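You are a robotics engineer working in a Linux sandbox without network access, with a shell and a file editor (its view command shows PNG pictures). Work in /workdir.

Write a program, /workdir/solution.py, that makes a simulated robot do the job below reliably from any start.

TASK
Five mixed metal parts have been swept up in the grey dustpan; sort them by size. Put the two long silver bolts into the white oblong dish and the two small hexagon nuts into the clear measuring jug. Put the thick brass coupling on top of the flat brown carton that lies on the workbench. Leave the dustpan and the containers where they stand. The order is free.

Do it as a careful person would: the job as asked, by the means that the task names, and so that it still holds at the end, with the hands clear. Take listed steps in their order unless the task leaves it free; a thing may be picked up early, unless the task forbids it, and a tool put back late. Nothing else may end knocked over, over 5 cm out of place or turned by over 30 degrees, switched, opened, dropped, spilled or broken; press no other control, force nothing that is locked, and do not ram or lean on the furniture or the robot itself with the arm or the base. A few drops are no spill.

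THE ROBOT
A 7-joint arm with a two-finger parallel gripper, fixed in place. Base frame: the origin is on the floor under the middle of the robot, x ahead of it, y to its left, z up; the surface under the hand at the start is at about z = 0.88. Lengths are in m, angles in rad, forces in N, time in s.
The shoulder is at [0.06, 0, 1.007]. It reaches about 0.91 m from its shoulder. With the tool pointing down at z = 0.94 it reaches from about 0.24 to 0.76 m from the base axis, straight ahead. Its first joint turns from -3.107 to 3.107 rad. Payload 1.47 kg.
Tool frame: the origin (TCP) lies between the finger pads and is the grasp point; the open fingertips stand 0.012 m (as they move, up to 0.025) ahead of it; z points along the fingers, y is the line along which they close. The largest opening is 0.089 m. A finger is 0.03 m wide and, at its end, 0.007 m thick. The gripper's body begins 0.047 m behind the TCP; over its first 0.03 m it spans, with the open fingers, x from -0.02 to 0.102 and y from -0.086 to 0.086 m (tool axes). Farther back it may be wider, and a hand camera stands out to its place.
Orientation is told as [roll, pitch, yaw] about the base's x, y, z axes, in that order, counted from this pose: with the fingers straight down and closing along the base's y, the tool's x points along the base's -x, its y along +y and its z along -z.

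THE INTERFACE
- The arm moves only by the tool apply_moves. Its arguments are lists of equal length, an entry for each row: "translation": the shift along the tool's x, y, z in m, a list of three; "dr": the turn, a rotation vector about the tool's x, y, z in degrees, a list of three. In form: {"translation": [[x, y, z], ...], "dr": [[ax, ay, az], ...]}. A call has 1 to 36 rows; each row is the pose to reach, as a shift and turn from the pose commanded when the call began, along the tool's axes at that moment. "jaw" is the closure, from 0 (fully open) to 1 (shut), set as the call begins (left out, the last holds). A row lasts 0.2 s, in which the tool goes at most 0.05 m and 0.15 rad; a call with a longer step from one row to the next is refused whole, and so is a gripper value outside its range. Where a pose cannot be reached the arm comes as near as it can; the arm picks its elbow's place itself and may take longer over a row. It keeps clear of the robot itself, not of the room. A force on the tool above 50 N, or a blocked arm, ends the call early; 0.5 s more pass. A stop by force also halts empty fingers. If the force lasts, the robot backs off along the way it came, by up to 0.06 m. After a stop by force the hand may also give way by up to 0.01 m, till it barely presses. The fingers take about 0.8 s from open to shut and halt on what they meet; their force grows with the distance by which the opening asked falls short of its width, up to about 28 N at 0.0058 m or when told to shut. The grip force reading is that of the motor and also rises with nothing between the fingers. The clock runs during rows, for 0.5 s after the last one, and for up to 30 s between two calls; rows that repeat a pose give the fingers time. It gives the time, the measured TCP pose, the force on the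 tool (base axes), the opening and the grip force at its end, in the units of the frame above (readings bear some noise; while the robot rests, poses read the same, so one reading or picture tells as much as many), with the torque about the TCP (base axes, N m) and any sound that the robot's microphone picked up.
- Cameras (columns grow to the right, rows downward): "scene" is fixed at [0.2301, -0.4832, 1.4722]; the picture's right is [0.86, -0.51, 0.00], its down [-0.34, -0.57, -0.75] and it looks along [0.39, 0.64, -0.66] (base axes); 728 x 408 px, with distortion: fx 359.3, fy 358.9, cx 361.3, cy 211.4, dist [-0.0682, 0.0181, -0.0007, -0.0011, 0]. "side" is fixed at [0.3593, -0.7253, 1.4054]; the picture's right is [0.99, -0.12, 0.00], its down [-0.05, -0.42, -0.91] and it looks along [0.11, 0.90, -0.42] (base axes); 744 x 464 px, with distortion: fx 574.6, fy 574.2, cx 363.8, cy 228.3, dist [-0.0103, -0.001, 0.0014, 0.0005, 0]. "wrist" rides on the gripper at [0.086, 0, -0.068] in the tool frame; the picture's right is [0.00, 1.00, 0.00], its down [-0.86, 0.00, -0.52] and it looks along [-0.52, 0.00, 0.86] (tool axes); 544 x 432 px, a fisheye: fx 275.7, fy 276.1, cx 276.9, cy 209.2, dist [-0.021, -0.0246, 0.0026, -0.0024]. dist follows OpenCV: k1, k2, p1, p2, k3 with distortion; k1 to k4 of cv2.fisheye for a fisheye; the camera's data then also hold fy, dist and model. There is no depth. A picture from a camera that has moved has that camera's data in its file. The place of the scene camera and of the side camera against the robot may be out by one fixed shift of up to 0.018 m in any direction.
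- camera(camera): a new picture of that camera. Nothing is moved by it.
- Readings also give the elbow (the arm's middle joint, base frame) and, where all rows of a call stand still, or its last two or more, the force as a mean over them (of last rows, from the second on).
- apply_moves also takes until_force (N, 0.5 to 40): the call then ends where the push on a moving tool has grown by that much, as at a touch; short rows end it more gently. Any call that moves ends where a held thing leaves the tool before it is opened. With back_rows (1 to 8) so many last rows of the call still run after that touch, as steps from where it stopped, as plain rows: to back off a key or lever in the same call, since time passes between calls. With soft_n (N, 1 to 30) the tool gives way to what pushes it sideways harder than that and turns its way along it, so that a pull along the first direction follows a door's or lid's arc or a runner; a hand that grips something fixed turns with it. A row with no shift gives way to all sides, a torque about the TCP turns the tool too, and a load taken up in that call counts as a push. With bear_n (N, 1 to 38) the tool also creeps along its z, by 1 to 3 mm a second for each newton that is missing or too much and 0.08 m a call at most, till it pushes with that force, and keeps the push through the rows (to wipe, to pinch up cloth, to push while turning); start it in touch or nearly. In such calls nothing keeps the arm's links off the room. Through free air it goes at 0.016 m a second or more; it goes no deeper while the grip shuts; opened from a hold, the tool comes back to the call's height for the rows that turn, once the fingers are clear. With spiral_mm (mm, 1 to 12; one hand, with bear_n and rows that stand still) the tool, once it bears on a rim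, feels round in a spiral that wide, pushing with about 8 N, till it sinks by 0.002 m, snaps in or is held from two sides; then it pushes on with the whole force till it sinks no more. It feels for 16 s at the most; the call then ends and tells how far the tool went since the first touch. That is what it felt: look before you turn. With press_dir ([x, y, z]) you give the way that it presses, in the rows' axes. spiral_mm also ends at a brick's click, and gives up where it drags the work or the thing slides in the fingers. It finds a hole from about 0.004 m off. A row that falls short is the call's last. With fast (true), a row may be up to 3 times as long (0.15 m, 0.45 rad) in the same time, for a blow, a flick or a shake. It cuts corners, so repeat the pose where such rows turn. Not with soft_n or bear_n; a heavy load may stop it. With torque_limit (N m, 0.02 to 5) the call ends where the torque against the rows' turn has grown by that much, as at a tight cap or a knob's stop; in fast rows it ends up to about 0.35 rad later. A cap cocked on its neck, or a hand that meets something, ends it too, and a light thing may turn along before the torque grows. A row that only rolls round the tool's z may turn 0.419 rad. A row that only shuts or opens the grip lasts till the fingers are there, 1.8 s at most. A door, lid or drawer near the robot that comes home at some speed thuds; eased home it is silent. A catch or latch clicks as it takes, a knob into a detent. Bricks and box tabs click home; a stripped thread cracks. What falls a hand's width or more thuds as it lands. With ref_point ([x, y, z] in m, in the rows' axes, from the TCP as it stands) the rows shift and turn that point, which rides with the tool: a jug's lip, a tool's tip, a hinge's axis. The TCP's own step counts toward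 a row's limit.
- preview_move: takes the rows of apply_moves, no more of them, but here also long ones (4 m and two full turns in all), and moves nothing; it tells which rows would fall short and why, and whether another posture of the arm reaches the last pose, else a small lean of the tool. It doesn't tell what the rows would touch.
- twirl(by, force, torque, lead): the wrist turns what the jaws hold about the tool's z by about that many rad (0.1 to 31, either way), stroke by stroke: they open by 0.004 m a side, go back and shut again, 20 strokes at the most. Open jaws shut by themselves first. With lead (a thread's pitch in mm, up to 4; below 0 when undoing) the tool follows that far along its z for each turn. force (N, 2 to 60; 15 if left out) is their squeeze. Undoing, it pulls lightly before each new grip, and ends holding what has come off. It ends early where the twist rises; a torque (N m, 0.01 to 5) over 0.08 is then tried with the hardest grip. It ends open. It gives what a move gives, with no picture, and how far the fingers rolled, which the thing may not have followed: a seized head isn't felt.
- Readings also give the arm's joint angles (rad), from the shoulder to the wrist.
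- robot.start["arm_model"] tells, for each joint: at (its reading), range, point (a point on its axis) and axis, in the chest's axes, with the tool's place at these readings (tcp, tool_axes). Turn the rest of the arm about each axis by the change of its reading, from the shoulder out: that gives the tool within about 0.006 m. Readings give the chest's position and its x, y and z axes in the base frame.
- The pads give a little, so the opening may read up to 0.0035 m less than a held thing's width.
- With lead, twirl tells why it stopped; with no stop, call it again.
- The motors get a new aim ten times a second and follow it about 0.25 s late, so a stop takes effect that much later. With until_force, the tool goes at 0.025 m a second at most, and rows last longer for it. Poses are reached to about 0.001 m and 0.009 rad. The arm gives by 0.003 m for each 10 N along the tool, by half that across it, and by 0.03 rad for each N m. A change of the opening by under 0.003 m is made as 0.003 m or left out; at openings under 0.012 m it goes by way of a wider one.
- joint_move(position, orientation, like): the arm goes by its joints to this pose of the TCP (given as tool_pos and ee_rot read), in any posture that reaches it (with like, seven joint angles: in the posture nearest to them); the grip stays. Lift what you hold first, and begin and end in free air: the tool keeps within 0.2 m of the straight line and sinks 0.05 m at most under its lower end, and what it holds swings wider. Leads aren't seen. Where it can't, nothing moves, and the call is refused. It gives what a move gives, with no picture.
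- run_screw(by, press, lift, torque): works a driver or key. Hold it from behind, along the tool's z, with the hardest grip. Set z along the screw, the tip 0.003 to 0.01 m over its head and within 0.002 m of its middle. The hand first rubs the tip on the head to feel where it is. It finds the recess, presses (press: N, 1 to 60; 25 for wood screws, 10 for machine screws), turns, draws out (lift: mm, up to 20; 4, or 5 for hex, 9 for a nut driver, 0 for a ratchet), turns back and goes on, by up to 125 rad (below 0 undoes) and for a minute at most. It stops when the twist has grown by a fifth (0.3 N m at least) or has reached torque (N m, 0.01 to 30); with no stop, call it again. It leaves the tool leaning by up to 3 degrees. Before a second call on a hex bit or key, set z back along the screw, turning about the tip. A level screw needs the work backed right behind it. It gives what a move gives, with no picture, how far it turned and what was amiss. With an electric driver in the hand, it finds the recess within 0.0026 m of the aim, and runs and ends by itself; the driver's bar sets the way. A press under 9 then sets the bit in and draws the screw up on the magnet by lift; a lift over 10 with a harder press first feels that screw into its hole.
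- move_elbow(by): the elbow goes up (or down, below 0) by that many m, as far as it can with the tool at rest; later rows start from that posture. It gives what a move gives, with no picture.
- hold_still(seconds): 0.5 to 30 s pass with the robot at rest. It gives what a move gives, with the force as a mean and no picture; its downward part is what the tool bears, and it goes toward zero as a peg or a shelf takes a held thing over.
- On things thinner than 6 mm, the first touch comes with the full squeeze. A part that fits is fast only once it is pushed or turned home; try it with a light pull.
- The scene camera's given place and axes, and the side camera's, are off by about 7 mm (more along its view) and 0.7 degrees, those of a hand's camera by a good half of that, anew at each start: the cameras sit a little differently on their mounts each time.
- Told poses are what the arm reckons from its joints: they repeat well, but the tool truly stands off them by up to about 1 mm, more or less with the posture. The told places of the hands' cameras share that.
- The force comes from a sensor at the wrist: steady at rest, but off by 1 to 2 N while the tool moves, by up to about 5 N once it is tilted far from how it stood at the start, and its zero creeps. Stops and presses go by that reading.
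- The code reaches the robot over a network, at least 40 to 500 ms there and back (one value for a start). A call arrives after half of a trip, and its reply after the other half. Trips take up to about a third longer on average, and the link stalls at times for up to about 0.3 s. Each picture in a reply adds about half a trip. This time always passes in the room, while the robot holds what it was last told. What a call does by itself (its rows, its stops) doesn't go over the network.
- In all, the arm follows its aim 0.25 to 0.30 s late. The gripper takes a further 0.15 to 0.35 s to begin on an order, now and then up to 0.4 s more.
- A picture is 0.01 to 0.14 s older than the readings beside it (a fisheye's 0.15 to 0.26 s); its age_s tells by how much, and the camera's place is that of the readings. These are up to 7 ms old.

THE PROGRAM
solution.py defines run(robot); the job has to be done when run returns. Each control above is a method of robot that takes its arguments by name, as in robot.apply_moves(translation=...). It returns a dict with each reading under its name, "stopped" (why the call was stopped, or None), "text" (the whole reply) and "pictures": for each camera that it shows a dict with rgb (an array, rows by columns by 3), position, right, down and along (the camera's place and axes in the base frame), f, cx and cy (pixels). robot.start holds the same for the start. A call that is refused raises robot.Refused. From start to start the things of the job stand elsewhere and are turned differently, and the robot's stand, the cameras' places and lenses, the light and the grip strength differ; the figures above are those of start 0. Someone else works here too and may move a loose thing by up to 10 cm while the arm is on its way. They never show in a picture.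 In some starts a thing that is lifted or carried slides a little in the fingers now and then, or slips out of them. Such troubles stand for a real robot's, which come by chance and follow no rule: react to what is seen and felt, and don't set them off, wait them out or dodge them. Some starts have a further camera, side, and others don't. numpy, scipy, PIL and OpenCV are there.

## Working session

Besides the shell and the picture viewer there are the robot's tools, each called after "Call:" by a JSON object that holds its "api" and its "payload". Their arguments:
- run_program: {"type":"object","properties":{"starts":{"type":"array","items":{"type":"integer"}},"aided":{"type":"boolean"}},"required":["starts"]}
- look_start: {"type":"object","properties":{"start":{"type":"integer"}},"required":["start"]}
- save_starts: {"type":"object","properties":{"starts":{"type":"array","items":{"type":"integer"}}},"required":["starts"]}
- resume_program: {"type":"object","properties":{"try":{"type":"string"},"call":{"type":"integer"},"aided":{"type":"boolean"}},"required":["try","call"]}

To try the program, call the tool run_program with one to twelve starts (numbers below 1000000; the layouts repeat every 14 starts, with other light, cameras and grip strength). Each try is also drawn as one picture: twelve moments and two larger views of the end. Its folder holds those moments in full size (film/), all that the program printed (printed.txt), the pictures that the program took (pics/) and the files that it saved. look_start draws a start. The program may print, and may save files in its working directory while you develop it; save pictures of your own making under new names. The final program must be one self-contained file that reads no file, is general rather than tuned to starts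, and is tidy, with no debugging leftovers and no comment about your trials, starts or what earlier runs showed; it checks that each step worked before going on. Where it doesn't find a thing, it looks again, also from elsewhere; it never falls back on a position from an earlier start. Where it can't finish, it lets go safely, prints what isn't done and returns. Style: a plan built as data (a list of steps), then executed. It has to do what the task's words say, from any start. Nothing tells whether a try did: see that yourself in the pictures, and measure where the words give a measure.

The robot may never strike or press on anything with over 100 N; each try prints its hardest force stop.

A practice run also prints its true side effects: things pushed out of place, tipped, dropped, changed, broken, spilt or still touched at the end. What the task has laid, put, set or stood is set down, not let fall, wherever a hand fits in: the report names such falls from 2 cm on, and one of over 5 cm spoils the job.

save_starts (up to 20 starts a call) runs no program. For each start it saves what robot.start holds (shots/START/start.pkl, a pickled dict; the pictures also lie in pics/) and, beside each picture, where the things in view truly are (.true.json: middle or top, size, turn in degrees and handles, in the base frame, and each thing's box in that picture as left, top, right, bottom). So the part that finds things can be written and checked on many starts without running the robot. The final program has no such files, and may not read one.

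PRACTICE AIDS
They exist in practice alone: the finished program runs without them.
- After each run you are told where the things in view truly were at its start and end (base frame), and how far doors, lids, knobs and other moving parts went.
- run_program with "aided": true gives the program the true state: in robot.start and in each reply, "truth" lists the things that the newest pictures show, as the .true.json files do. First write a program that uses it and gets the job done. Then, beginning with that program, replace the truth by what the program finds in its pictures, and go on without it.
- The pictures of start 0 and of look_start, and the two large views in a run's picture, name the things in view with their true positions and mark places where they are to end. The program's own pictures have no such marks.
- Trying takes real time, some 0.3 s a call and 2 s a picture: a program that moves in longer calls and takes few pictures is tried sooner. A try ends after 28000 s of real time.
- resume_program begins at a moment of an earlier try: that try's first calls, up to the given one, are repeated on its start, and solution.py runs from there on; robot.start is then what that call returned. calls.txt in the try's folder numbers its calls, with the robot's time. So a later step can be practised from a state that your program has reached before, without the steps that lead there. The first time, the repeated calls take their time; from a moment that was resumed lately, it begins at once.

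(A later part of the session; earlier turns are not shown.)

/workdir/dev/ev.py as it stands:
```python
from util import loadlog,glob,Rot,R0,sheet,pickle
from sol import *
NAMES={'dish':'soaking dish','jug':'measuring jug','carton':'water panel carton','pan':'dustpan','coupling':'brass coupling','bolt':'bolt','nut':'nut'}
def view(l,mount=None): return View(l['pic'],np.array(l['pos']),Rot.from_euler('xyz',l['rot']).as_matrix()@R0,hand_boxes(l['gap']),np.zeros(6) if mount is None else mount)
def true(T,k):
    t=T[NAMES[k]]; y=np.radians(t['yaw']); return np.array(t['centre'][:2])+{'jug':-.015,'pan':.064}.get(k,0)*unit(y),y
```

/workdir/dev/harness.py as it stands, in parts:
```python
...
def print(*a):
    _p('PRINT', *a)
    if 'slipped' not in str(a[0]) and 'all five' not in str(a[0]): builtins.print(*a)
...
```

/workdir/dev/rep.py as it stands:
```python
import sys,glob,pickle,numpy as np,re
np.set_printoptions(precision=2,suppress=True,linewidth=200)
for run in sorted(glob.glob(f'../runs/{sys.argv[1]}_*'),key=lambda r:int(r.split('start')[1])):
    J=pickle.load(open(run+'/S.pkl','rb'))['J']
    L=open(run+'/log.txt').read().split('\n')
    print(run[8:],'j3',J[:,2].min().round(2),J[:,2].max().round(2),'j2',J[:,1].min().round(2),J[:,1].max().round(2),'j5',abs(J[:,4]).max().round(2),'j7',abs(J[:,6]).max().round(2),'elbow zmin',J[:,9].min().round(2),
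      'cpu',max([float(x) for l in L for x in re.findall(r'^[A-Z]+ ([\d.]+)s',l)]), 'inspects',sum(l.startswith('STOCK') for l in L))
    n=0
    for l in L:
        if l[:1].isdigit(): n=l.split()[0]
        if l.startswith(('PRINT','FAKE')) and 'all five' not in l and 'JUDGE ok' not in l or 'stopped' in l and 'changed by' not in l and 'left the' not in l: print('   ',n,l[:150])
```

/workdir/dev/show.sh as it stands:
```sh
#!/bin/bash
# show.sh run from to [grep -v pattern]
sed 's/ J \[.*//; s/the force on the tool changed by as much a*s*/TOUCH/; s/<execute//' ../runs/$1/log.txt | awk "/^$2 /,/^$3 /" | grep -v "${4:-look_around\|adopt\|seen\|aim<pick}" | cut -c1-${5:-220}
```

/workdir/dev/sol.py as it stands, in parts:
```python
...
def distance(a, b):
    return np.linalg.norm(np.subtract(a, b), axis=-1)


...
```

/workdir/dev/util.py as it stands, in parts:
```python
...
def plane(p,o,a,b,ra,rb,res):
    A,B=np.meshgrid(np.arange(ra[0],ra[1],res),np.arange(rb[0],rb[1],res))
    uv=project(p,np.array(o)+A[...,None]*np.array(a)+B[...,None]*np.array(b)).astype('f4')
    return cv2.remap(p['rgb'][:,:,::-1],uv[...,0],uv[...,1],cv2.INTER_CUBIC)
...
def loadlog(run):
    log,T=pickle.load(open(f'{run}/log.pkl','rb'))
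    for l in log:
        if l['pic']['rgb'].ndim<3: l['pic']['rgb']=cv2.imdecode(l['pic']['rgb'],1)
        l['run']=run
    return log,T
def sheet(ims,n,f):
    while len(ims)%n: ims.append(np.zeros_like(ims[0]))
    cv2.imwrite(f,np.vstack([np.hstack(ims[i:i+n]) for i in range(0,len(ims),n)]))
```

Call:
{"api": "run_program", "payload": {"starts": [14,15,16,17,18,19,20,21], "aided": true}}

```text
start 14: the program ran to its end; ended at 1801 s after 609 calls; force stops 0; side effects: bolt was dropped, not set down; bolt was dropped, not set down; bolt was let fall 8 cm into its place; bolt was let fall 11 cm into its place; brass coupling was let fall 4 cm into its place; picture: runs/014_start14/film.png
truly, at the start (base frame, m): bolt middle [0.431, 0.12, 0.892], turned -90.0 degrees; soaking dish middle [0.672, 0.144, 0.922], turned -133.0 degrees; bolt middle [0.311, 0.12, 0.892], turned -90.0 degrees; nut middle [0.391, 0.07, 0.888], turned -90.0 degrees; measuring jug middle [0.571, -0.218, 0.952], turned -78.0 degrees; nut middle [0.361, 0.14, 0.888], turned -90.0 degrees; brass coupling middle [0.341, 0.07, 0.898], turned -90.0 degrees; water panel carton middle [0.502, 0.53, 0.905], turned 0.0 degrees; dustpan middle [0.371, 0.158, 0.912], turned -90.0 degrees; hose clip middle [0.271, -0.13, 0.886], turned -90.0 degrees
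truly, at the end (base frame, m): bolt middle [0.518, 0.112, 0.908], turned -99.0 degrees; soaking dish middle [0.691, 0.151, 0.922], turned -132.0 degrees; bolt middle [0.676, 0.086, 0.892], turned 77.0 degrees; nut middle [0.571, -0.202, 0.896], turned -128.0 degrees; measuring jug middle [0.571, -0.218, 0.952], turned -78.0 degrees; nut middle [0.567, -0.201, 0.888], turned 141.0 degrees; brass coupling middle [0.526, 0.412, 0.943], turned -28.0 degrees; water panel carton middle [0.502, 0.53, 0.905], turned 0.0 degrees; carton flap middle [0.328, 0.53, 0.904], turned to -0.0 degrees (shut 0.0, open 170.0)
truly, parts that move: humidity dial turns from 0 (shut) to 270 (open) degrees: 0 at the start, 0 to 0 on the way, 0 at the end; power switch turns from 0 (shut) to 70 (open) degrees: 0 at the start, 0 to 0 on the way, 0 at the end; blower switch turns from 0 (shut) to 70 (open) degrees: 0 at the start, 0 to 0 on the way, 0 at the end; water valve lever turns from 0 (shut) to 90 (open) degrees: 0 at the start, 0 to 0 on the way, 0 at the end; carton flap turns from 0 (shut) to 170 (open) degrees: -0 at the start, -0 to -0 on the way, -0 at the end; tuck tongue turns from 0 (shut) to 95 (open) degrees: -0 at the start, -0 to -0 on the way, -0 at the end
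coupling: the fingers met something beside the coupling
no bolt is to be found
no bolt is to be found
NOT DONE: bolt to the dish
WRONG bolt [0.518, 0.112, 0.908]
JUDGE FAIL 4
calls 603 pics 213 time 1792.7 fake 14

start 15: the program ran to its end; ended at 1618 s after 603 calls; force stops 0; side effects: bolt was dropped, not set down; bolt was let fall 10 cm into its place; picture: runs/014_start15/film.png
truly, at the start (base frame, m): bolt middle [0.48, 0.031, 0.892], turned -90.0 degrees; soaking dish middle [0.753, -0.074, 0.922], turned -70.0 degrees; bolt middle [0.36, 0.031, 0.892], turned -90.0 degrees; nut middle [0.44, -0.019, 0.888], turned -90.0 degrees; measuring jug middle [0.486, -0.256, 0.952], turned -7.0 degrees; nut middle [0.41, 0.051, 0.888], turned -90.0 degrees; brass coupling middle [0.39, -0.019, 0.898], turned -90.0 degrees; water panel carton middle [0.551, 0.441, 0.905], turned 0.0 degrees; dustpan middle [0.42, 0.069, 0.912], turned -90.0 degrees
truly, at the end (base frame, m): bolt middle [0.76, -0.066, 0.89], turned 22.0 degrees; soaking dish middle [0.758, -0.073, 0.922], turned -72.0 degrees; bolt middle [0.768, -0.18, 0.89], turned -128.0 degrees; nut middle [0.463, -0.23, 0.888], turned -112.0 degrees; measuring jug middle [0.49, -0.256, 0.952], turned -5.0 degrees; nut middle [0.475, -0.26, 0.888], turned 53.0 degrees; brass coupling middle [0.532, 0.404, 0.944], turned -90.0 degrees; water panel carton middle [0.551, 0.441, 0.905], turned 0.0 degrees; tuck tongue middle [0.385, 0.441, 0.927], turned to -0.0 degrees (shut 0.0, open 95.0); carton flap middle [0.377, 0.441, 0.904], turned to -0.0 degrees (shut 0.0, open 170.0)
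truly, parts that move: humidity dial turns from 0 (shut) to 270 (open) degrees: 0 at the start, 0 to 0 on the way, 0 at the end; power switch turns from 0 (shut) to 70 (open) degrees: 0 at the start, 0 to 0 on the way, 0 at the end; blower switch turns from 0 (shut) to 70 (open) degrees: 0 at the start, 0 to 0 on the way, 0 at the end; water valve lever turns from 0 (shut) to 90 (open) degrees: 0 at the start, 0 to 0 on the way, 0 at the end; carton flap turns from 0 (shut) to 170 (open) degrees: -0 at the start, -0 to -0 on the way, -0 at the end; tuck tongue turns from 0 (shut) to 95 (open) degrees: -0 at the start, -0 to -0 on the way, -0 at the end
nut: the fingers did not close on the nut
nut: the fingers did not close on the nut
nut: the fingers did not close on the nut
nut: the fingers did not close on the nut
nut: the fingers did not close on the nut
nut: the fingers did not close on the nut
nut: the fingers did not close on the nut
nut: the fingers met something beside the nut
JUDGE ok
calls 597 pics 164 time 1610.4 fake 21

start 16: the program ran to its end; ended at 1464 s after 532 calls; force stops 0; side effects: bolt was dropped, not set down; bolt was dropped, not set down; bolt was let fall 11 cm into its place; bolt was let fall 6 cm into its place; picture: runs/014_start16/film.png
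truly, at the start (base frame, m): bolt middle [0.48, 0.154, 0.892], turned -90.0 degrees; soaking dish middle [0.622, -0.075, 0.922], turned 0.0 degrees; bolt middle [0.36, 0.154, 0.892], turned -90.0 degrees; nut middle [0.44, 0.104, 0.888], turned -90.0 degrees; measuring jug middle [0.329, -0.308, 0.952], turned -166.0 degrees; nut middle [0.41, 0.174, 0.888], turned -90.0 degrees; brass coupling middle [0.39, 0.104, 0.898], turned -90.0 degrees; water panel carton middle [0.551, 0.564, 0.905], turned 0.0 degrees; dustpan middle [0.42, 0.192, 0.912], turned -90.0 degrees
truly, at the end (base frame, m): bolt middle [0.637, -0.051, 0.89], turned 5.0 degrees; soaking dish middle [0.623, -0.083, 0.922], turned 3.0 degrees; bolt middle [0.622, -0.03, 0.944], turned 90.0 degrees; nut middle [0.36, -0.326, 0.892], turned 124.0 degrees; measuring jug middle [0.329, -0.308, 0.952], turned -166.0 degrees; nut middle [0.343, -0.304, 0.888], turned 171.0 degrees; brass coupling middle [0.491, 0.536, 0.943], turned 1.0 degrees; water panel carton middle [0.551, 0.564, 0.905], turned 0.0 degrees
truly, parts that move: tuck tongue turns from 0 (shut) to 95 (open) degrees: -0 at the start, -0 to -0 on the way, -0 at the end; power switch turns from 0 (shut) to 70 (open) degrees: 0 at the start, 0 to 0 on the way, 0 at the end; blower switch turns from 0 (shut) to 70 (open) degrees: 0 at the start, 0 to 0 on the way, 0 at the end; water valve lever turns from 0 (shut) to 90 (open) degrees: 0 at the start, 0 to 0 on the way, 0 at the end; humidity dial turns from 0 (shut) to 270 (open) degrees: 0 at the start, 0 to 0 on the way, 0 at the end; carton flap turns from 0 (shut) to 170 (open) degrees: -0 at the start, -0 to -0 on the way, -0 at the end
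bolt: the fingers met something beside the bolt
no bolt is to be found
no bolt is to be found
NOT DONE: bolt to the dish
JUDGE ok
calls 526 pics 189 time 1456.0 fake 11

start 17: the program ran to its end; ended at 1031 s after 345 calls; force stops 0; side effects: bolt was dropped, not set down; bolt was let fall 12 cm into its place; picture: runs/014_start17/film.png
truly, at the start (base frame, m): bolt middle [0.247, 0.487, 0.892], turned -45.0 degrees; soaking dish middle [0.504, 0.517, 0.922], turned -23.0 degrees; bolt middle [0.162, 0.402, 0.892], turned -45.0 degrees; nut middle [0.254, 0.424, 0.888], turned -45.0 degrees; measuring jug middle [0.433, 0.102, 0.952], turned -116.0 degrees; nut middle [0.183, 0.452, 0.888], turned -45.0 degrees; brass coupling middle [0.218, 0.388, 0.898], turned -45.0 degrees; water panel carton middle [0.007, 0.827, 0.905], turned 45.0 degrees; hose clip middle [0.31, 0.197, 0.886], turned -45.0 degrees; dustpan middle [0.177, 0.472, 0.912], turned -45.0 degrees; power switch middle [0.713, 0.226, 1.126], turned to 0.0 degrees (shut 0.0, open 70.0)
truly, at the end (base frame, m): bolt middle [0.515, 0.53, 0.889], turned 64.0 degrees; soaking dish middle [0.51, 0.526, 0.922], turned -27.0 degrees; bolt middle [0.465, 0.526, 0.889], turned 69.0 degrees; nut middle [0.426, 0.121, 0.892], turned 56.0 degrees; measuring jug middle [0.433, 0.102, 0.952], turned -116.0 degrees; nut middle [0.458, 0.139, 0.888], turned 145.0 degrees; brass coupling middle [-0.013, 0.763, 0.943], turned -40.0 degrees; water panel carton middle [0.007, 0.827, 0.905], turned 45.0 degrees; dustpan middle [0.177, 0.472, 0.912], turned -45.0 degrees
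truly, parts that move: power switch turns from 0 (shut) to 70 (open) degrees: 0 at the start, 0 to 0 on the way, 0 at the end; blower switch turns from 0 (shut) to 70 (open) degrees: 0 at the start, 0 to 0 on the way, 0 at the end; water valve lever turns from 0 (shut) to 90 (open) degrees: 0 at the start, 0 to 0 on the way, 0 at the end; humidity dial turns from 0 (shut) to 270 (open) degrees: 0 at the start, 0 to 0 on the way, 0 at the end; carton flap turns from 0 (shut) to 170 (open) degrees: -0 at the start, -0 to -0 on the way, -0 at the end
bolt: the fingers met something beside the bolt
bolt: the fingers met something beside the bolt
JUDGE ok
calls 339 pics 85 time 1022.4 fake 11

start 18: the program ran to its end; ended at 1808 s after 683 calls; force stops 0; side effects: pipe coupling was dropped, not set down; brass coupling was let fall 9 cm into its place; picture: runs/014_start18/film.png
truly, at the start (base frame, m): bolt middle [0.48, -0.013, 0.892], turned -90.0 degrees; soaking dish middle [0.76, -0.115, 0.922], turned 40.0 degrees; bolt middle [0.36, -0.013, 0.892], turned -90.0 degrees; nut middle [0.44, -0.063, 0.888], turned -90.0 degrees; measuring jug middle [0.365, -0.39, 0.952], turned 92.0 degrees; nut middle [0.41, 0.007, 0.888], turned -90.0 degrees; brass coupling middle [0.39, -0.063, 0.898], turned -90.0 degrees; water panel carton middle [0.551, 0.397, 0.905], turned 0.0 degrees; dustpan middle [0.42, 0.025, 0.912], turned -90.0 degrees; power switch middle [0.664, -0.395, 1.126], turned to 0.0 degrees (shut 0.0, open 70.0); hose clip middle [0.32, -0.263, 0.886], turned -90.0 degrees; humidity dial middle [0.665, -0.435, 1.228], turned to 0.0 degrees (shut 0.0, open 270.0); water valve lever middle [0.556, -0.425, 0.945],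 turned to 0.0 degrees (shut 0.0, open 90.0); blower switch middle [0.664, -0.475, 1.126], turned to 0.0 degrees (shut 0.0, open 70.0)
truly, at the end (base frame, m): bolt middle [0.712, -0.167, 0.893], turned -51.0 degrees; soaking dish middle [0.76, -0.115, 0.922], turned 40.0 degrees; bolt middle [0.748, -0.141, 0.891], turned -51.0 degrees; nut middle [0.364, -0.404, 0.888], turned -86.0 degrees; measuring jug middle [0.365, -0.39, 0.952], turned 92.0 degrees; nut middle [0.35, -0.246, 0.888], turned 17.0 degrees; brass coupling middle [0.457, 0.088, 0.893], turned -179.0 degrees; water panel carton middle [0.551, 0.397, 0.905], turned 0.0 degrees; tuck tongue middle [0.385, 0.397, 0.927], turned to -0.0 degrees (shut 0.0, open 95.0); carton flap middle [0.377, 0.397, 0.904], turned to -0.0 degrees (shut 0.0, open 170.0)
truly, parts that move: power switch turns from 0 (shut) to 70 (open) degrees: 0 at the start, 0 to 0 on the way, 0 at the end; humidity dial turns from 0 (shut) to 270 (open) degrees: 0 at the start, 0 to 0 on the way, 0 at the end; water valve lever turns from 0 (shut) to 90 (open) degrees: 0 at the start, 0 to 0 on the way, 0 at the end; blower switch turns from 0 (shut) to 70 (open) degrees: 0 at the start, 0 to 0 on the way, 0 at the end; carton flap turns from 0 (shut) to 170 (open) degrees: -0 at the start, -0 to -0 on the way, -0 at the end; humidifier door turns from 0 (shut) to 112 (open) degrees: 0.1 at the start, 0.1 to 0.1 on the way, 0.1 at the end; tuck tongue turns from 0 (shut) to 95 (open) degrees: -0 at the start, -0 to -0 on the way, -0 at the end
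coupling: the hand finds no room around the coupling
coupling: the hand finds no room around the coupling
coupling: the hand finds no room around the coupling
coupling: the hand finds no room around the coupling
coupling: the hand finds no room around the coupling
coupling: the hand finds no room around the coupling
coupling: the hand finds no room around the coupling
coupling: the hand finds no room around the coupling
coupling: the hand finds no room around the coupling
coupling: the hand finds no room around the coupling
nut: the fingers met something beside the nut
no nut is to be found
coupling: the hand finds no room around the coupling
coupling: the hand finds no room around the coupling
coupling: the hand finds no room around the coupling
coupling: the hand finds no room around the coupling
coupling: the hand finds no room around the coupling
coupling: the hand finds no room around the coupling
coupling: the hand finds no room around the coupling
coupling: the hand finds no room around the coupling
coupling: the hand finds no room around the coupling
coupling: the hand finds no room around the coupling
coupling: the hand finds no room around the coupling
coupling: the hand finds no room around the coupling
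no nut is to be found
NOT DONE: coupling to the carton
NOT DONE: nut to the jug
WRONG nut [0.35, -0.246, 0.888]
WRONG brass coupling [0.457, 0.088, 0.893]
JUDGE FAIL 3
calls 677 pics 275 time 1800.9 fake 8

start 19: the program ran to its end; ended at 1292 s after 454 calls; force stops 0; side effects: bolt was dropped, not set down; pipe coupling was dropped, not set down; bolt was let fall 10 cm into its place; brass coupling was let fall 6 cm into its place; picture: runs/014_start19/film.png
truly, at the start (base frame, m): bolt middle [0.58, 0.12, 0.892], turned -90.0 degrees; soaking dish middle [0.755, 0.143, 0.922], turned 96.0 degrees; bolt middle [0.46, 0.12, 0.892], turned -90.0 degrees; nut middle [0.54, 0.07, 0.888], turned -90.0 degrees; measuring jug middle [0.489, -0.312, 0.952], turned -11.0 degrees; nut middle [0.51, 0.14, 0.888], turned -90.0 degrees; brass coupling middle [0.49, 0.07, 0.898], turned -90.0 degrees; water panel carton middle [0.651, 0.53, 0.905], turned 0.0 degrees; hose clip middle [0.42, -0.13, 0.886], turned -90.0 degrees
truly, at the end (base frame, m): bolt middle [0.74, 0.071, 0.892], turned -119.0 degrees; soaking dish middle [0.76, 0.144, 0.922], turned 98.0 degrees; bolt middle [0.751, 0.142, 0.893], turned -84.0 degrees; nut middle [0.466, -0.337, 0.888], turned 123.0 degrees; measuring jug middle [0.489, -0.312, 0.952], turned -11.0 degrees; nut middle [0.48, -0.297, 0.888], turned -140.0 degrees; brass coupling middle [0.609, 0.464, 0.943], turned 94.0 degrees; water panel carton middle [0.651, 0.53, 0.905], turned 0.0 degrees
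truly, parts that move: humidity dial turns from 0 (shut) to 270 (open) degrees: 0 at the start, 0 to 0 on the way, 0 at the end; power switch turns from 0 (shut) to 70 (open) degrees: 0 at the start, 0 to 0 on the way, 0 at the end; blower switch turns from 0 (shut) to 70 (open) degrees: 0 at the start, 0 to 0 on the way, 0 at the end; water valve lever turns from 0 (shut) to 90 (open) degrees: 0 at the start, 0 to 0 on the way, 0 at the end; tuck tongue turns from 0 (shut) to 95 (open) degrees: -0 at the start, -0 to -0 on the way, -0 at the end; carton flap turns from 0 (shut) to 170 (open) degrees: -0 at the start, -0 to -0 on the way, -0 at the end
bolt: the fingers did not close on the bolt
no bolt is to be found
JUDGE ok
calls 448 pics 153 time 1283.7 fake 11

start 20: the program ran to its end; ended at 1172 s after 410 calls; force stops 0; side effects: bolt was dropped, not set down; bolt was let fall 8 cm into its place; picture: runs/014_start20/film.png
truly, at the start (base frame, m): bolt middle [0.242, 0.437, 0.892], turned -45.0 degrees; soaking dish middle [0.632, 0.487, 0.922], turned -142.0 degrees; bolt middle [0.157, 0.352, 0.892], turned -45.0 degrees; nut middle [0.249, 0.373, 0.888], turned -45.0 degrees; measuring jug middle [0.507, -0.024, 0.952], turned 97.0 degrees; nut middle [0.178, 0.402, 0.888], turned -45.0 degrees; brass coupling middle [0.213, 0.338, 0.898], turned -45.0 degrees; water panel carton middle [0.002, 0.777, 0.905], turned 45.0 degrees; hose clip middle [0.305, 0.147, 0.886], turned -45.0 degrees; dustpan middle [0.172, 0.421, 0.912], turned -45.0 degrees; power switch middle [0.713, 0.226, 1.126], turned to 0.0 degrees (shut 0.0, open 70.0); humidity dial middle [0.742, 0.198, 1.228], turned to 0.0 degrees (shut 0.0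, open 270.0)
truly, at the end (base frame, m): bolt middle [0.571, 0.456, 0.893], turned -57.0 degrees; soaking dish middle [0.632, 0.487, 0.922], turned -142.0 degrees; bolt middle [0.416, 0.459, 0.908], turned 18.0 degrees; nut middle [0.482, -0.051, 0.892], turned -154.0 degrees; measuring jug middle [0.507, -0.024, 0.952], turned 97.0 degrees; nut middle [0.493, -0.029, 0.892], turned 20.0 degrees; brass coupling middle [-0.008, 0.721, 0.944], turned -47.0 degrees; water panel carton middle [0.002, 0.777, 0.905], turned 45.0 degrees; dustpan middle [0.172, 0.422, 0.912], turned -45.0 degrees
truly, parts that move: power switch turns from 0 (shut) to 70 (open) degrees: 0 at the start, 0 to 0 on the way, 0 at the end; humidity dial turns from 0 (shut) to 270 (open) degrees: 0 at the start, 0 to 0 on the way, 0 at the end; blower switch turns from 0 (shut) to 70 (open) degrees: 0 at the start, 0 to 0 on the way, 0 at the end; water valve lever turns from 0 (shut) to 90 (open) degrees: 0 at the start, 0 to 0 on the way, 0 at the end; carton flap turns from 0 (shut) to 170 (open) degrees: -0 at the start, -0 to -0 on the way, -0 at the end; tuck tongue turns from 0 (shut) to 95 (open) degrees: -0 at the start, -0 to -0 on the way, -0 at the end; humidifier door turns from 0 (shut) to 112 (open) degrees: 0.1 at the start, 0.1 to 0.1 on the way, 0.1 at the end
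coupling: the fingers did not close on the coupling
bolt: the bolt is no longer where it was
bolt: the hand finds no room around the bolt
bolt: the hand finds no room around the bolt
bolt: the hand finds no room around the bolt
bolt: the hand finds no room around the bolt
bolt: the hand finds no room around the bolt
bolt: the hand finds no room around the bolt
bolt: the hand finds no room around the bolt
bolt: the hand finds no room around the bolt
bolt: the hand finds no room around the bolt
bolt: the hand finds no room around the bolt
bolt: the hand finds no room around the bolt
bolt: the hand finds no room around the bolt
bolt: the hand finds no room around the bolt
bolt: the hand finds no room around the bolt
bolt: the hand finds no room around the bolt
bolt: the hand finds no room around the bolt
bolt: the hand finds no room around the bolt
bolt: the hand finds no room around the bolt
bolt: the hand finds no room around the bolt
bolt: the hand finds no room around the bolt
NOT DONE: bolt to the dish
WRONG bolt [0.416, 0.459, 0.908]
JUDGE FAIL 4
calls 404 pics 146 time 1163.3 fake 7

start 21: the program ran to its end; ended at 1582 s after 575 calls; force stops 0; side effects: none; picture: runs/014_start21/film.png
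truly, at the start (base frame, m): bolt middle [0.53, 0.119, 0.892], turned -90.0 degrees; soaking dish middle [0.692, -0.024, 0.922], turned -88.0 degrees; bolt middle [0.41, 0.119, 0.892], turned -90.0 degrees; nut middle [0.49, 0.069, 0.888], turned -90.0 degrees; measuring jug middle [0.473, -0.435, 0.952], turned -71.0 degrees; nut middle [0.46, 0.139, 0.888], turned -90.0 degrees; brass coupling middle [0.44, 0.069, 0.898], turned -90.0 degrees; water panel carton middle [0.601, 0.529, 0.905], turned 0.0 degrees; hose clip middle [0.37, -0.131, 0.886], turned -90.0 degrees
truly, at the end (base frame, m): bolt middle [0.697, -0.032, 0.891], turned 179.0 degrees; soaking dish middle [0.692, -0.024, 0.922], turned -88.0 degrees; bolt middle [0.7, 0.023, 0.891], turned 0.0 degrees; nut middle [0.47, -0.4, 0.888], turned -118.0 degrees; measuring jug middle [0.473, -0.435, 0.952], turned -71.0 degrees; nut middle [0.467, -0.446, 0.888], turned -175.0 degrees; brass coupling middle [0.555, 0.494, 0.943], turned -2.0 degrees; water panel carton middle [0.601, 0.529, 0.905], turned 0.0 degrees; tuck tongue middle [0.435, 0.529, 0.927], turned to -0.0 degrees (shut 0.0, open 95.0)
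truly, parts that move: humidity dial turns from 0 (shut) to 270 (open) degrees: 0 at the start, 0 to 0 on the way, 0 at the end; power switch turns from 0 (shut) to 70 (open) degrees: 0 at the start, 0 to 0 on the way, 0 at the end; tuck tongue turns from 0 (shut) to 95 (open) degrees: -0 at the start, -0 to -0 on the way, -0 at the end; carton flap turns from 0 (shut) to 170 (open) degrees: -0 at the start, -0 to -0 on the way, -0 at the end; water valve lever turns from 0 (shut) to 90 (open) degrees: 0 at the start, 0 to 0 on the way, 0 at the end; blower switch turns from 0 (shut) to 70 (open) degrees: 0 at the start, 0 to 0 on the way, 0 at the end; humidifier door turns from 0 (shut) to 112 (open) degrees: 0.1 at the start, 0.1 to 0.1 on the way, 0.1 at the end
coupling: the hand finds no room around the coupling
coupling: the fingers met something beside the coupling
coupling: the fingers met something beside the coupling
coupling: the hand finds no room around the coupling
coupling: the hand finds no room around the coupling
coupling: the hand finds no room around the coupling
coupling: the hand finds no room around the coupling
coupling: the hand finds no room around the coupling
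bolt: the hand finds no room around the bolt
bolt: the fingers did not close on the bolt
coupling: the fingers met something beside the coupling
coupling: the hand finds no room around the coupling
coupling: the hand finds no room around the coupling
coupling: the hand finds no room around the coupling
coupling: the hand finds no room around the coupling
coupling: the hand finds no room around the coupling
coupling: the hand finds no room around the coupling
JUDGE ok
calls 569 pics 163 time 1573.7 fake 19
```

```bash
cd /workdir/dev; python rep.py 014 | grep -v "FAKE\|slipped"
```

```text
014_start14 j3 -0.85 1.44 j2 -1.3 0.82 j5 0.92 j7 2.53 elbow zmin 1.13 cpu 14.2 inspects 63
    103 PRINT coupling: the fingers met something beside the coupling
    369 PRINT no bolt is to be found
    595 PRINT no bolt is to be found
    603 PRINT NOT DONE: bolt to the dish
    603 PRINT WRONG bolt [0.518, 0.112, 0.908]
    603 PRINT JUDGE FAIL 4
014_start15 j3 -0.65 1.25 j2 -0.74 0.95 j5 0.81 j7 2.29 elbow zmin 1.14 cpu 13.0 inspects 40
    320 PRINT nut: the fingers did not close on the nut
    439 PRINT nut: the fingers did not close on the nut
    458 PRINT nut: the fingers did not close on the nut
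    472 PRINT nut: the fingers did not close on the nut
    487 PRINT nut: the fingers did not close on the nut
    517 PRINT nut: the fingers did not close on the nut
    530 PRINT nut: the fingers did not close on the nut
    541 PRINT nut: the fingers met something beside the nut
014_start16 j3 -1.05 2.92 j2 -0.85 0.87 j5 0.74 j7 2.27 elbow zmin 1.21 cpu 12.5 inspects 55
    165 PRINT bolt: the fingers met something beside the bolt
    336 PRINT no bolt is to be found
    519 PRINT no bolt is to be found
    526 PRINT NOT DONE: bolt to the dish
014_start17 j3 -0.02 2.38 j2 -0.9 0.88 j5 0.76 j7 1.77 elbow zmin 1.16 cpu 9.0 inspects 18
    199 PRINT bolt: the fingers met something beside the bolt
    211 PRINT bolt: the fingers met something beside the bolt
014_start18 j3 -1.11 0.91 j2 -0.89 0.72 j5 0.68 j7 2.02 elbow zmin 1.19 cpu 13.8 inspects 82
    47 PRINT coupling: the hand finds no room around the coupling
    56 PRINT coupling: the hand finds no room around the coupling
    64 PRINT coupling: the hand finds no room around the coupling
    70 PRINT coupling: the hand finds no room around the coupling
    78 PRINT coupling: the hand finds no room around the coupling
    86 PRINT coupling: the hand finds no room around the coupling
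    94 PRINT coupling: the hand finds no room around the coupling
    100 PRINT coupling: the hand finds no room around the coupling
    106 PRINT coupling: the hand finds no room around the coupling
    112 PRINT coupling: the hand finds no room around the coupling
    190 PRINT nut: the fingers met something beside the nut
    407 PRINT no nut is to be found
    458 PRINT coupling: the hand finds no room around the coupling
    464 PRINT coupling: the hand finds no room around the coupling
    488 PRINT coupling: the hand finds no room around the coupling
    497 PRINT coupling: the hand finds no room around the coupling
    505 PRINT coupling: the hand finds no room around the coupling
    511 PRINT coupling: the hand finds no room around the coupling
    519 PRINT coupling: the hand finds no room around the coupling
    525 PRINT coupling: the hand finds no room around the coupling
    531 PRINT coupling: the hand finds no room around the coupling
    537 PRINT coupling: the hand finds no room around the coupling
    543 PRINT coupling: the hand finds no room around the coupling
    549 PRINT coupling: the hand finds no room around the coupling
    669 PRINT no nut is to be found
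    677 PRINT NOT DONE: coupling to the carton
    677 PRINT NOT DONE: nut to the jug
    677 PRINT WRONG nut [0.35, -0.246, 0.888]
    677 PRINT WRONG brass coupling [0.457, 0.088, 0.893]
    677 PRINT JUDGE FAIL 3
014_start19 j3 -1.18 0.43 j2 -0.83 0.88 j5 0.76 j7 1.89 elbow zmin 1.16 cpu 13.0 inspects 43
    106 PRINT bolt: the fingers did not close on the bolt
    287 PRINT no bolt is to be found
014_start20 j3 -0.25 0.98 j2 -0.52 0.78 j5 0.63 j7 2.27 elbow zmin 1.18 cpu 13.0 inspects 40
    39 PRINT coupling: the fingers did not close on the coupling
    98 PRINT bolt: the bolt is no longer where it was
    106 PRINT bolt: the hand finds no room around the bolt
    114 PRINT bolt: the hand finds no room around the bolt
    218 PRINT bolt: the hand finds no room around the bolt
    224 PRINT bolt: the hand finds no room around the bolt
    230 PRINT bolt: the hand finds no room around the bolt
    236 PRINT bolt: the hand finds no room around the bolt
    242 PRINT bolt: the hand finds no room around the bolt
    248 PRINT bolt: the hand finds no room around the bolt
    325 PRINT bolt: the hand finds no room around the bolt
    331 PRINT bolt: the hand finds no room around the bolt
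    337 PRINT bolt: the hand finds no room around the bolt
    343 PRINT bolt: the hand finds no room around the bolt
    349 PRINT bolt: the hand finds no room around the bolt
    355 PRINT bolt: the hand finds no room around the bolt
    361 PRINT bolt: the hand finds no room around the bolt
    367 PRINT bolt: the hand finds no room around the bolt
    373 PRINT bolt: the hand finds no room around the bolt
    379 PRINT bolt: the hand finds no room around the bolt
    385 PRINT bolt: the hand finds no room around the bolt
    391 PRINT bolt: the hand finds no room around the bolt
    404 PRINT NOT DONE: bolt to the dish
    404 PRINT WRONG bolt [0.416, 0.459, 0.908]
    404 PRINT JUDGE FAIL 4
014_start21 j3 -0.8 0.44 j2 -0.42 0.69 j5 0.71 j7 2.52 elbow zmin 1.2 cpu 15.9 inspects 40
    85 PRINT coupling: the hand finds no room around the coupling
    96 PRINT coupling: the fingers met something beside the coupling
    107 PRINT coupling: the fingers met something beside the coupling
    113 PRINT coupling: the hand finds no room around the coupling
    119 PRINT coupling: the hand finds no room around the coupling
    125 PRINT coupling: the hand finds no room around the coupling
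    131 PRINT coupling: the hand finds no room around the coupling
    137 PRINT coupling: the hand finds no room around the coupling
    230 PRINT bolt: the hand finds no room around the bolt
    243 PRINT bolt: the fingers did not close on the bolt
    470 PRINT coupling: the fingers met something beside the coupling
    476 PRINT coupling: the hand finds no room around the coupling
    482 PRINT coupling: the hand finds no room around the coupling
    488 PRINT coupling: the hand finds no room around the coupling
    494 PRINT coupling: the hand finds no room around the coupling
    500 PRINT coupling: the hand finds no room around the coupling
    506 PRINT coupling: the hand finds no room around the coupling
```

```bash
cd /workdir/dev; cat > crop2.py <<'E'
from ev import *
from util import plane
import sys
# crop2.py run:call:x:y ... -> the three pictures after that call, about x,y
ims=[]
for a in sys.argv[1:]:
    run,n,x,y=a.split(':'); log,_=loadlog('../runs/'+run); c=np.array([float(x),float(y),.89])
    for l in [l for l in log if l['n']>=int(n) and distance(l['pos'][:2],c[:2])<.13][:3]:
        t=min(l['truth'],key=lambda t:distance(t['centre'],c))
        im=plane(l['pic'],c,[1,0,0],[0,-1,0],(-.07,.07),(-.07,.07),.00066)[:210,:210].copy(); cv2.putText(im,f"{run[9:]} {l['n']} {t['centre']}",(1,12),0,.36,(0,255,255)); ims.append(im)
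sheet(ims,6,'a.png')
E
for a in "15 320" "15 458" "15 530" "21 85" "21 107" "21 470" "21 230" "17 199" "16 165" "19 106" "18 190"; do set -- $a; echo $a $(awk "/^GRASP/{g=\$0} /^$2 /{print g; exit}" ../runs/014_start$1/log.txt) $(awk "/^STOCK/{g=\$0} /^$2 /{print g; exit}" ../runs/014_start$1/log.txt | tr ';' '\n' | grep "coupling@None\|coupling@pan\|bolt@None") ; done
```

```text
15 320 GRASP 1.2s nut@pan[ 0.451 -0.036] y0.00 s0.95 e2 [ 0.4579 -0.043 0.914 ] [2.46 0. 0. ] 0.038
15 458 GRASP 0.9s nut@None[ 0.425 -0.179] y0.00 s0.98 e6 [ 0.425 -0.1768 0.9106] [ 5.16 0.22 -0.45] 0.038
15 530 GRASP 1.7s nut@None[ 0.409 -0.173] y0.00 s0.98 e6 [ 0.4094 -0.1708 0.9106] [ 5.17 0.22 -0.45] 0.038
21 85 GRASP 0.6s coupling@pan[0.566 0.149] y2.72 s0.88 e3 [0.5569 0.1534 0.9091] [5.56 0. 0. ] 0.039 STOCK 6.9s coupling@pan[0.566 0.149] y2.72 s0.88 e3
21 107 GRASP 0.8s coupling@pan[0.569 0.151] y2.72 s0.81 e5 [0.5646 0.1486 0.9098] [4. 0.16 0.19] 0.068 STOCK 7.5s coupling@pan[0.567 0.151] y2.72 s0.89 e3
21 470 GRASP 0.7s coupling@pan[0.559 0.155] y2.72 s0.89 e4 [0.5477 0.1378 0.9113] [4.02 0.32 0.38] 0.068 STOCK 6.6s coupling@pan[0.567 0.155] y2.72 s0.87 e6
21 230 GRASP 0.0s bolt@pan[0.456 0.077] y1.60 s0.82 e4 [0.4557 0.0769 0.91 ] [4.55 0. 0. ] 0.032 STOCK 5.7s coupling@pan[0.569 0.155] y2.72 s0.86 e5
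17 199 GRASP 0.8s bolt@pan[0.319 0.474] y2.16 s0.86 e10 [0.3194 0.4739 0.91 ] [4.48 0. 0. ] 0.038
16 165 GRASP 0.1s bolt@pan[0.523 0.129] y1.68 s0.70 e4 [0.5232 0.1286 0.9051] [2.98 0. 0. ] 0.082
19 106 GRASP 0.0s bolt@pan[0.461 0.121] y1.60 s0.88 e2 [0.461 0.1213 0.91 ] [4.45 0. 0. ] 0.032
18 190 GRASP 1.2s nut@pan[ 0.44 -0.078] y0.00 s0.93 e2 [ 0.4399 -0.0879 0.914 ] [1.8 0. 0. ] 0.038
```

```bash
cd /workdir/dev; python crop2.py 014_start14:200:0.518:0.112 014_start20:200:0.416:0.459 014_start16:300:0.622:-0.03 014_start18:48:0.457:0.088 014_start18:300:0.35:-0.246 014_start21:86:0.566:0.149 014_start15:459:0.42:-0.176 014_start17:199:0.319:0.474; ./show.sh 014_start15 452 458; ./show.sh 014_start15 315 320
```

```text
GRASP 0.9s nut@None[ 0.425 -0.179] y0.00 s0.98 e6 [ 0.425  -0.1768  0.9106] [ 5.16  0.22 -0.45] 0.038
454 apply travel<pick 4 {} [0.4251, -0.1288, 0.9988] [ 5.05  0.16 -0.48]  [-0.6, 0.1, -0.5] 0.0379 1215.8
455 apply pick 16 {'until_force': 5} [0.4249, -0.1656, 0.9323] [ 5.14  0.21 -0.46]  [-0.2, 0.0, -0.3] 0.0379 1219.7
456 apply pick 9 {'until_force': 3} [0.4248, -0.1762, 0.9108] [ 5.17  0.22 -0.44]  [-0.5, -0.1, -0.1] 0.0379 1222.1
457 apply pick 1 {'jaw': 1.0} [0.4254, -0.1761, 0.9123] [ 5.16  0.22 -0.44]  [-0.5, 0.3, 2.3] 0.0 1223.8
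458 apply pick 1 {'jaw': 0.57} [0.4251, -0.1768, 0.9111] [ 5.17  0.22 -0.44]  [-0.3, -0.2, -0.5] 0.0379 1225.5
GRASP 1.2s nut@pan[ 0.451 -0.036] y0.00 s0.95 e2 [ 0.4579 -0.043   0.914 ] [2.46 0.   0.  ] 0.038
316 apply travel<pick 6 {} [0.458, -0.043, 1.0149] [2.46 0.   0.  ]  [-0.4, 0.1, -0.2] 0.0379 877.2
317 apply pick 16 {'until_force': 5} [0.4575, -0.0432, 0.9386] [2.47 0.   0.  ]  [0.1, 0.0, -0.3] 0.0379 881.1
318 apply pick 9 {'until_force': 3} [0.4575, -0.0426, 0.9137] [ 2.46 -0.    0.  ]  [0.0, 0.4, 0.1] 0.0379 883.6
319 apply pick 1 {'jaw': 1.0} [0.4579, -0.043, 0.9153] [2.46 0.   0.  ]  [0.0, 0.4, 2.5] 0.0 885.1
320 apply pick 1 {'jaw': 0.57} [0.4578, -0.0427, 0.9144] [ 2.46 -0.    0.  ]  [-0.3, 0.1, -0.2] 0.0379 886.6
```

View /workdir/dev/a.png

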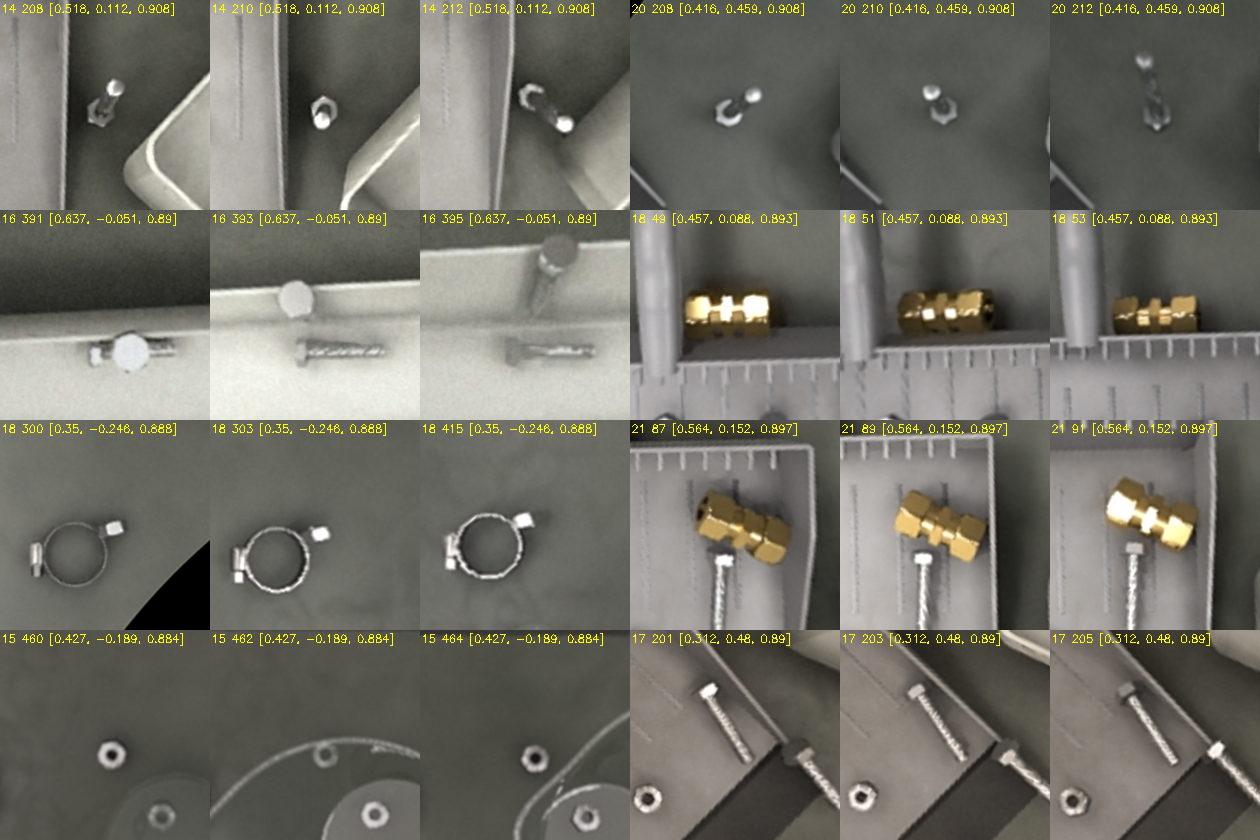

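```bash
cd /workdir/dev; cat > moved.py <<'E'
from ev import *
import sys
for run in sorted(glob.glob(f'../runs/{sys.argv[1]}_*')):
    log,_=loadlog(run); T={}; L=open(run+'/log.txt').read().split('\n')
    for l in log:
        for t in l['truth'] or []:
            if t['name'] in('dustpan','soaking dish','measuring jug','water panel carton','hose clip'):
                o=T.get(t['name'])
                if o and (distance(o[1]['centre'],t['centre'])>.0035 or abs(o[1]['yaw']-t['yaw'])>2):
                    print(run[8:],t['name'],o[0],l['n'],np.round(np.subtract(t['centre'],o[1]['centre']),3),t['yaw']-o[1]['yaw'])
                T[t['name']]=(l['n'],t)
E
python moved.py 014
```

```text
014_start14 soaking dish 250 260 [0.018 0.007 0.   ] 1.0
014_start14 dustpan 250 260 [-0.009  0.001  0.   ] -2.0
014_start15 soaking dish 64 74 [0.004 0.001 0.   ] -1.0
014_start15 measuring jug 495 505 [ 0.004 -0.002  0.   ] 0.0
014_start16 soaking dish 110 120 [ 0.001 -0.009  0.   ] 3.0
014_start17 soaking dish 164 171 [0.003 0.005 0.   ] -2.0
014_start17 soaking dish 220 231 [0.003 0.004 0.   ] -2.0
014_start18 dustpan 16 26 [0.005 0.001 0.   ] 1.0
014_start19 dustpan 166 172 [0.003 0.003 0.   ] -1.0
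014_start21 dustpan 15 25 [0.004 0.    0.   ] 1.0
```

```bash
cd /workdir/dev; ./show.sh 014_start14 242 260 "adopt\|seen\|PIC" 200; ./show.sh 014_start16 110 120 "adopt\|seen\|PIC" 200; ./show.sh 014_start17 164 171 "adopt\|seen\|PIC" 200
```

```text
242 apply travel<look<look_around 7 {} [0.5367, 0.1067, 1.1106] [ 1.57 -0.01  0.  ]  [-0.3, 0.1, -0.3] 0.0 704.2
244 apply travel<look<look_around 16 {} [0.5363, 0.1069, 1.1095] [ 3.14  0.   -0.  ]  [0.0, -0.1, -0.4] 0.0 708.9
246 apply travel<look<look_around 16 {} [0.5364, 0.1064, 1.11] [ 4.71  0.   -0.  ]  [-0.2, 0.1, -0.5] 0.0 713.5
STOCK 6.3s coupling@carton[0.527 0.411] y2.64 s0.74 e2; nut@pan[0.361 0.14 ] y0.00 s0.97 e0; nut@pan[0.39 0.07] y0.00 s0.95 e1; nut@None[0.52  0.114] y0.00 s0.82 e137; bolt@None[0.522 0.054] y2.64 s0.
GRASP 0.6s bolt@None[0.522 0.054] y2.64 s0.85 e2 [0.5149 0.0558 0.9106] [ 2.77  0.47 -0.18] 0.038
248 apply aim<pick 1 {'jaw': 0.57} [0.5364, 0.1064, 1.11] [ 4.71  0.   -0.  ]  [-0.1, -0.1, -0.4] 0.038 722.6
249 apply travel<aim<pick 23 {} [0.468, 0.0672, 0.9985] [ 2.73  0.45 -0.2 ]  [-0.3, 0.1, -0.2] 0.038 728.1
GRASP 0.9s bolt@None[0.52  0.056] y2.72 s0.87 e2 [0.5128 0.0572 0.9106] [ 2.84  0.48 -0.15] 0.038
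251 apply travel<pick 4 {} [0.4659, 0.0658, 0.9987] [ 2.81  0.48 -0.16]  [-0.1, 0.0, -0.3] 0.038 731.7
252 apply pick 16 {'until_force': 5} [0.5008, 0.0593, 0.9318] [ 2.84  0.47 -0.15]  [0.0, 0.2, -0.2] 0.038 735.8
253 apply pick 9 {'until_force': 3} [0.5125, 0.0566, 0.9117] [ 2.85  0.48 -0.14]  [-0.2, 0.0, -0.2] 0.038 738.5
254 apply pick 1 {'jaw': 1.0} [0.5124, 0.0564, 0.912] [ 2.85  0.48 -0.14]  [0.1, -0.4, 1.4] 0.01 740.1
RELEASE 0.6s dish [0.6758 0.1389 0.9283] [2.16 0.   0.  ] 0.0
255 apply travel<set_down 8 {} [0.515, 0.0811, 1.0373] [ 2.65  0.35 -0.12]  [-0.1, 0.0, -0.7] 0.01 743.3
256 apply travel<set_down 3 {'jaw': np.float64(0.84)} [0.5694, 0.0996, 1.038] [ 2.63  0.35 -0.13]  [-0.2, 0.1, -0.2] 0.0135 744.7
257 apply travel<set_down 1 {'jaw': 0.66} [0.569, 0.0994, 1.0377] [ 2.63  0.35 -0.13]  [-0.2, -0.2, -0.4] 0.0295 746.2
258 apply travel<set_down 1 {'jaw': 1} [0.569, 0.0994, 1.0377] [ 2.63  0.35 -0.13]  [-0.2, -0.3, -0.4] 0.0 747.8
FAKE SLIP
PRINT bolt: the part slipped from the fingers
259 apply travel<look<look_around 14 {} [0.5343, 0.0927, 1.1095] [ 1.57  0.15 -0.  ]  [-0.1, -0.1, -0.6] 0.0 751.5
GRASP 0.8s bolt@None[ 0.596 -0.005] y0.24 s0.79 e3 [ 5.950e-01 -4.000e-04  9.064e-01] [ 1.81  0.12 -0.49] 0.082
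111 apply travel<pick 4 {} [0.5836, 0.0458, 0.9946] [ 1.72  0.08 -0.49]  [-1.3, 0.5, 0.2] 0.0816 284.5
112 apply pick 16 {'until_force': 5} [0.5916, 0.011, 0.9277] [ 1.79  0.11 -0.49]  [-1.1, 0.9, 0.6] 0.0816 288.4
113 apply pick 9 {'until_force': 3} [0.5954, -0.0004, 0.907] [ 1.81  0.12 -0.49]  [-0.7, 0.9, 0.8] 0.0816 290.9
114 apply pick 1 {'jaw': 1.0} [0.5953, -0.0004, 0.907] [ 1.82  0.12 -0.49]  [-1.0, 0.2, 0.9] 0.0572 292.7
RELEASE 3.7s dish [ 0.6205 -0.0902  0.9116] [1.74 0.   0.  ] 0.0
115 apply travel<set_down 8 {} [0.6065, -0.0239, 1.0267] [ 1.74  0.04 -0.24]  [-0.5, 0.5, 0.2] 0.0572 298.6
116 apply travel<set_down 3 {'jaw': np.float64(0.22)} [0.6179, -0.0737, 1.0268] [ 1.83  0.06 -0.24]  [-0.9, 0.1, 0.5] 0.0693 299.9
117 apply travel<set_down 1 {'jaw': 0.13} [0.6178, -0.0736, 1.0267] [ 1.83  0.06 -0.24]  [-1.0, 0.1, 0.4] 0.0772 301.1
118 apply travel<set_down 1 {'jaw': 1} [0.6178, -0.0736, 1.0267] [ 1.83  0.06 -0.24]  [-0.9, 0.2, 0.5] 0.0 303.2
FAKE SLIP
PRINT bolt: the part slipped from the fingers
119 apply travel<look<look_around 7 {} [0.5832, -0.0687, 1.1103] [ 1.57  0.15 -0.  ]  [-0.4, -0.3, -0.1] 0.0 305.3
GRASP 1.0s bolt@None[0.385 0.478] y2.24 s0.91 e2 [0.3808 0.4755 0.9064] [ 2.83  0.48 -0.15] 0.082
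165 apply travel<pick 4 {} [0.3437, 0.4458, 0.9937] [ 2.81  0.48 -0.16]  [0.1, 0.2, 0.3] 0.082 509.2
166 apply pick 15 {'until_force': 5} [0.371, 0.4674, 0.9279] [ 2.83  0.47 -0.15]  [0.2, -0.2, 0.3] 0.082 513.2
167 apply pick 9 {'until_force': 3} [0.3809, 0.4751, 0.9064] [ 2.83  0.47 -0.15]  [0.1, -0.3, 0.4] 0.082 515.9
168 apply pick 1 {'jaw': 1.0} [0.3805, 0.4754, 0.9067] [ 2.83  0.47 -0.15]  [0.1, 0.1, 0.7] 0.0576 518.2
RELEASE 5.3s dish [0.4655 0.5504 0.9122] [ 3.4   0.12 -0.  ] 0.0
169 apply travel<set_down 13 {} [0.3645, 0.4644, 1.0083] [ 2.89  0.42 -0.14] stopped in row 6: the held thing left the tool; the commande [0.2, 0.1, 0.1] 0.0043 525.7
PRINT bolt: the part slipped from the fingers
170 apply travel<look<look_around 16 {} [0.3454, 0.4356, 1.1101] [1.57 0.15 0.  ]  [0.0, 0.0, 0.1] 0.0 529.9
```

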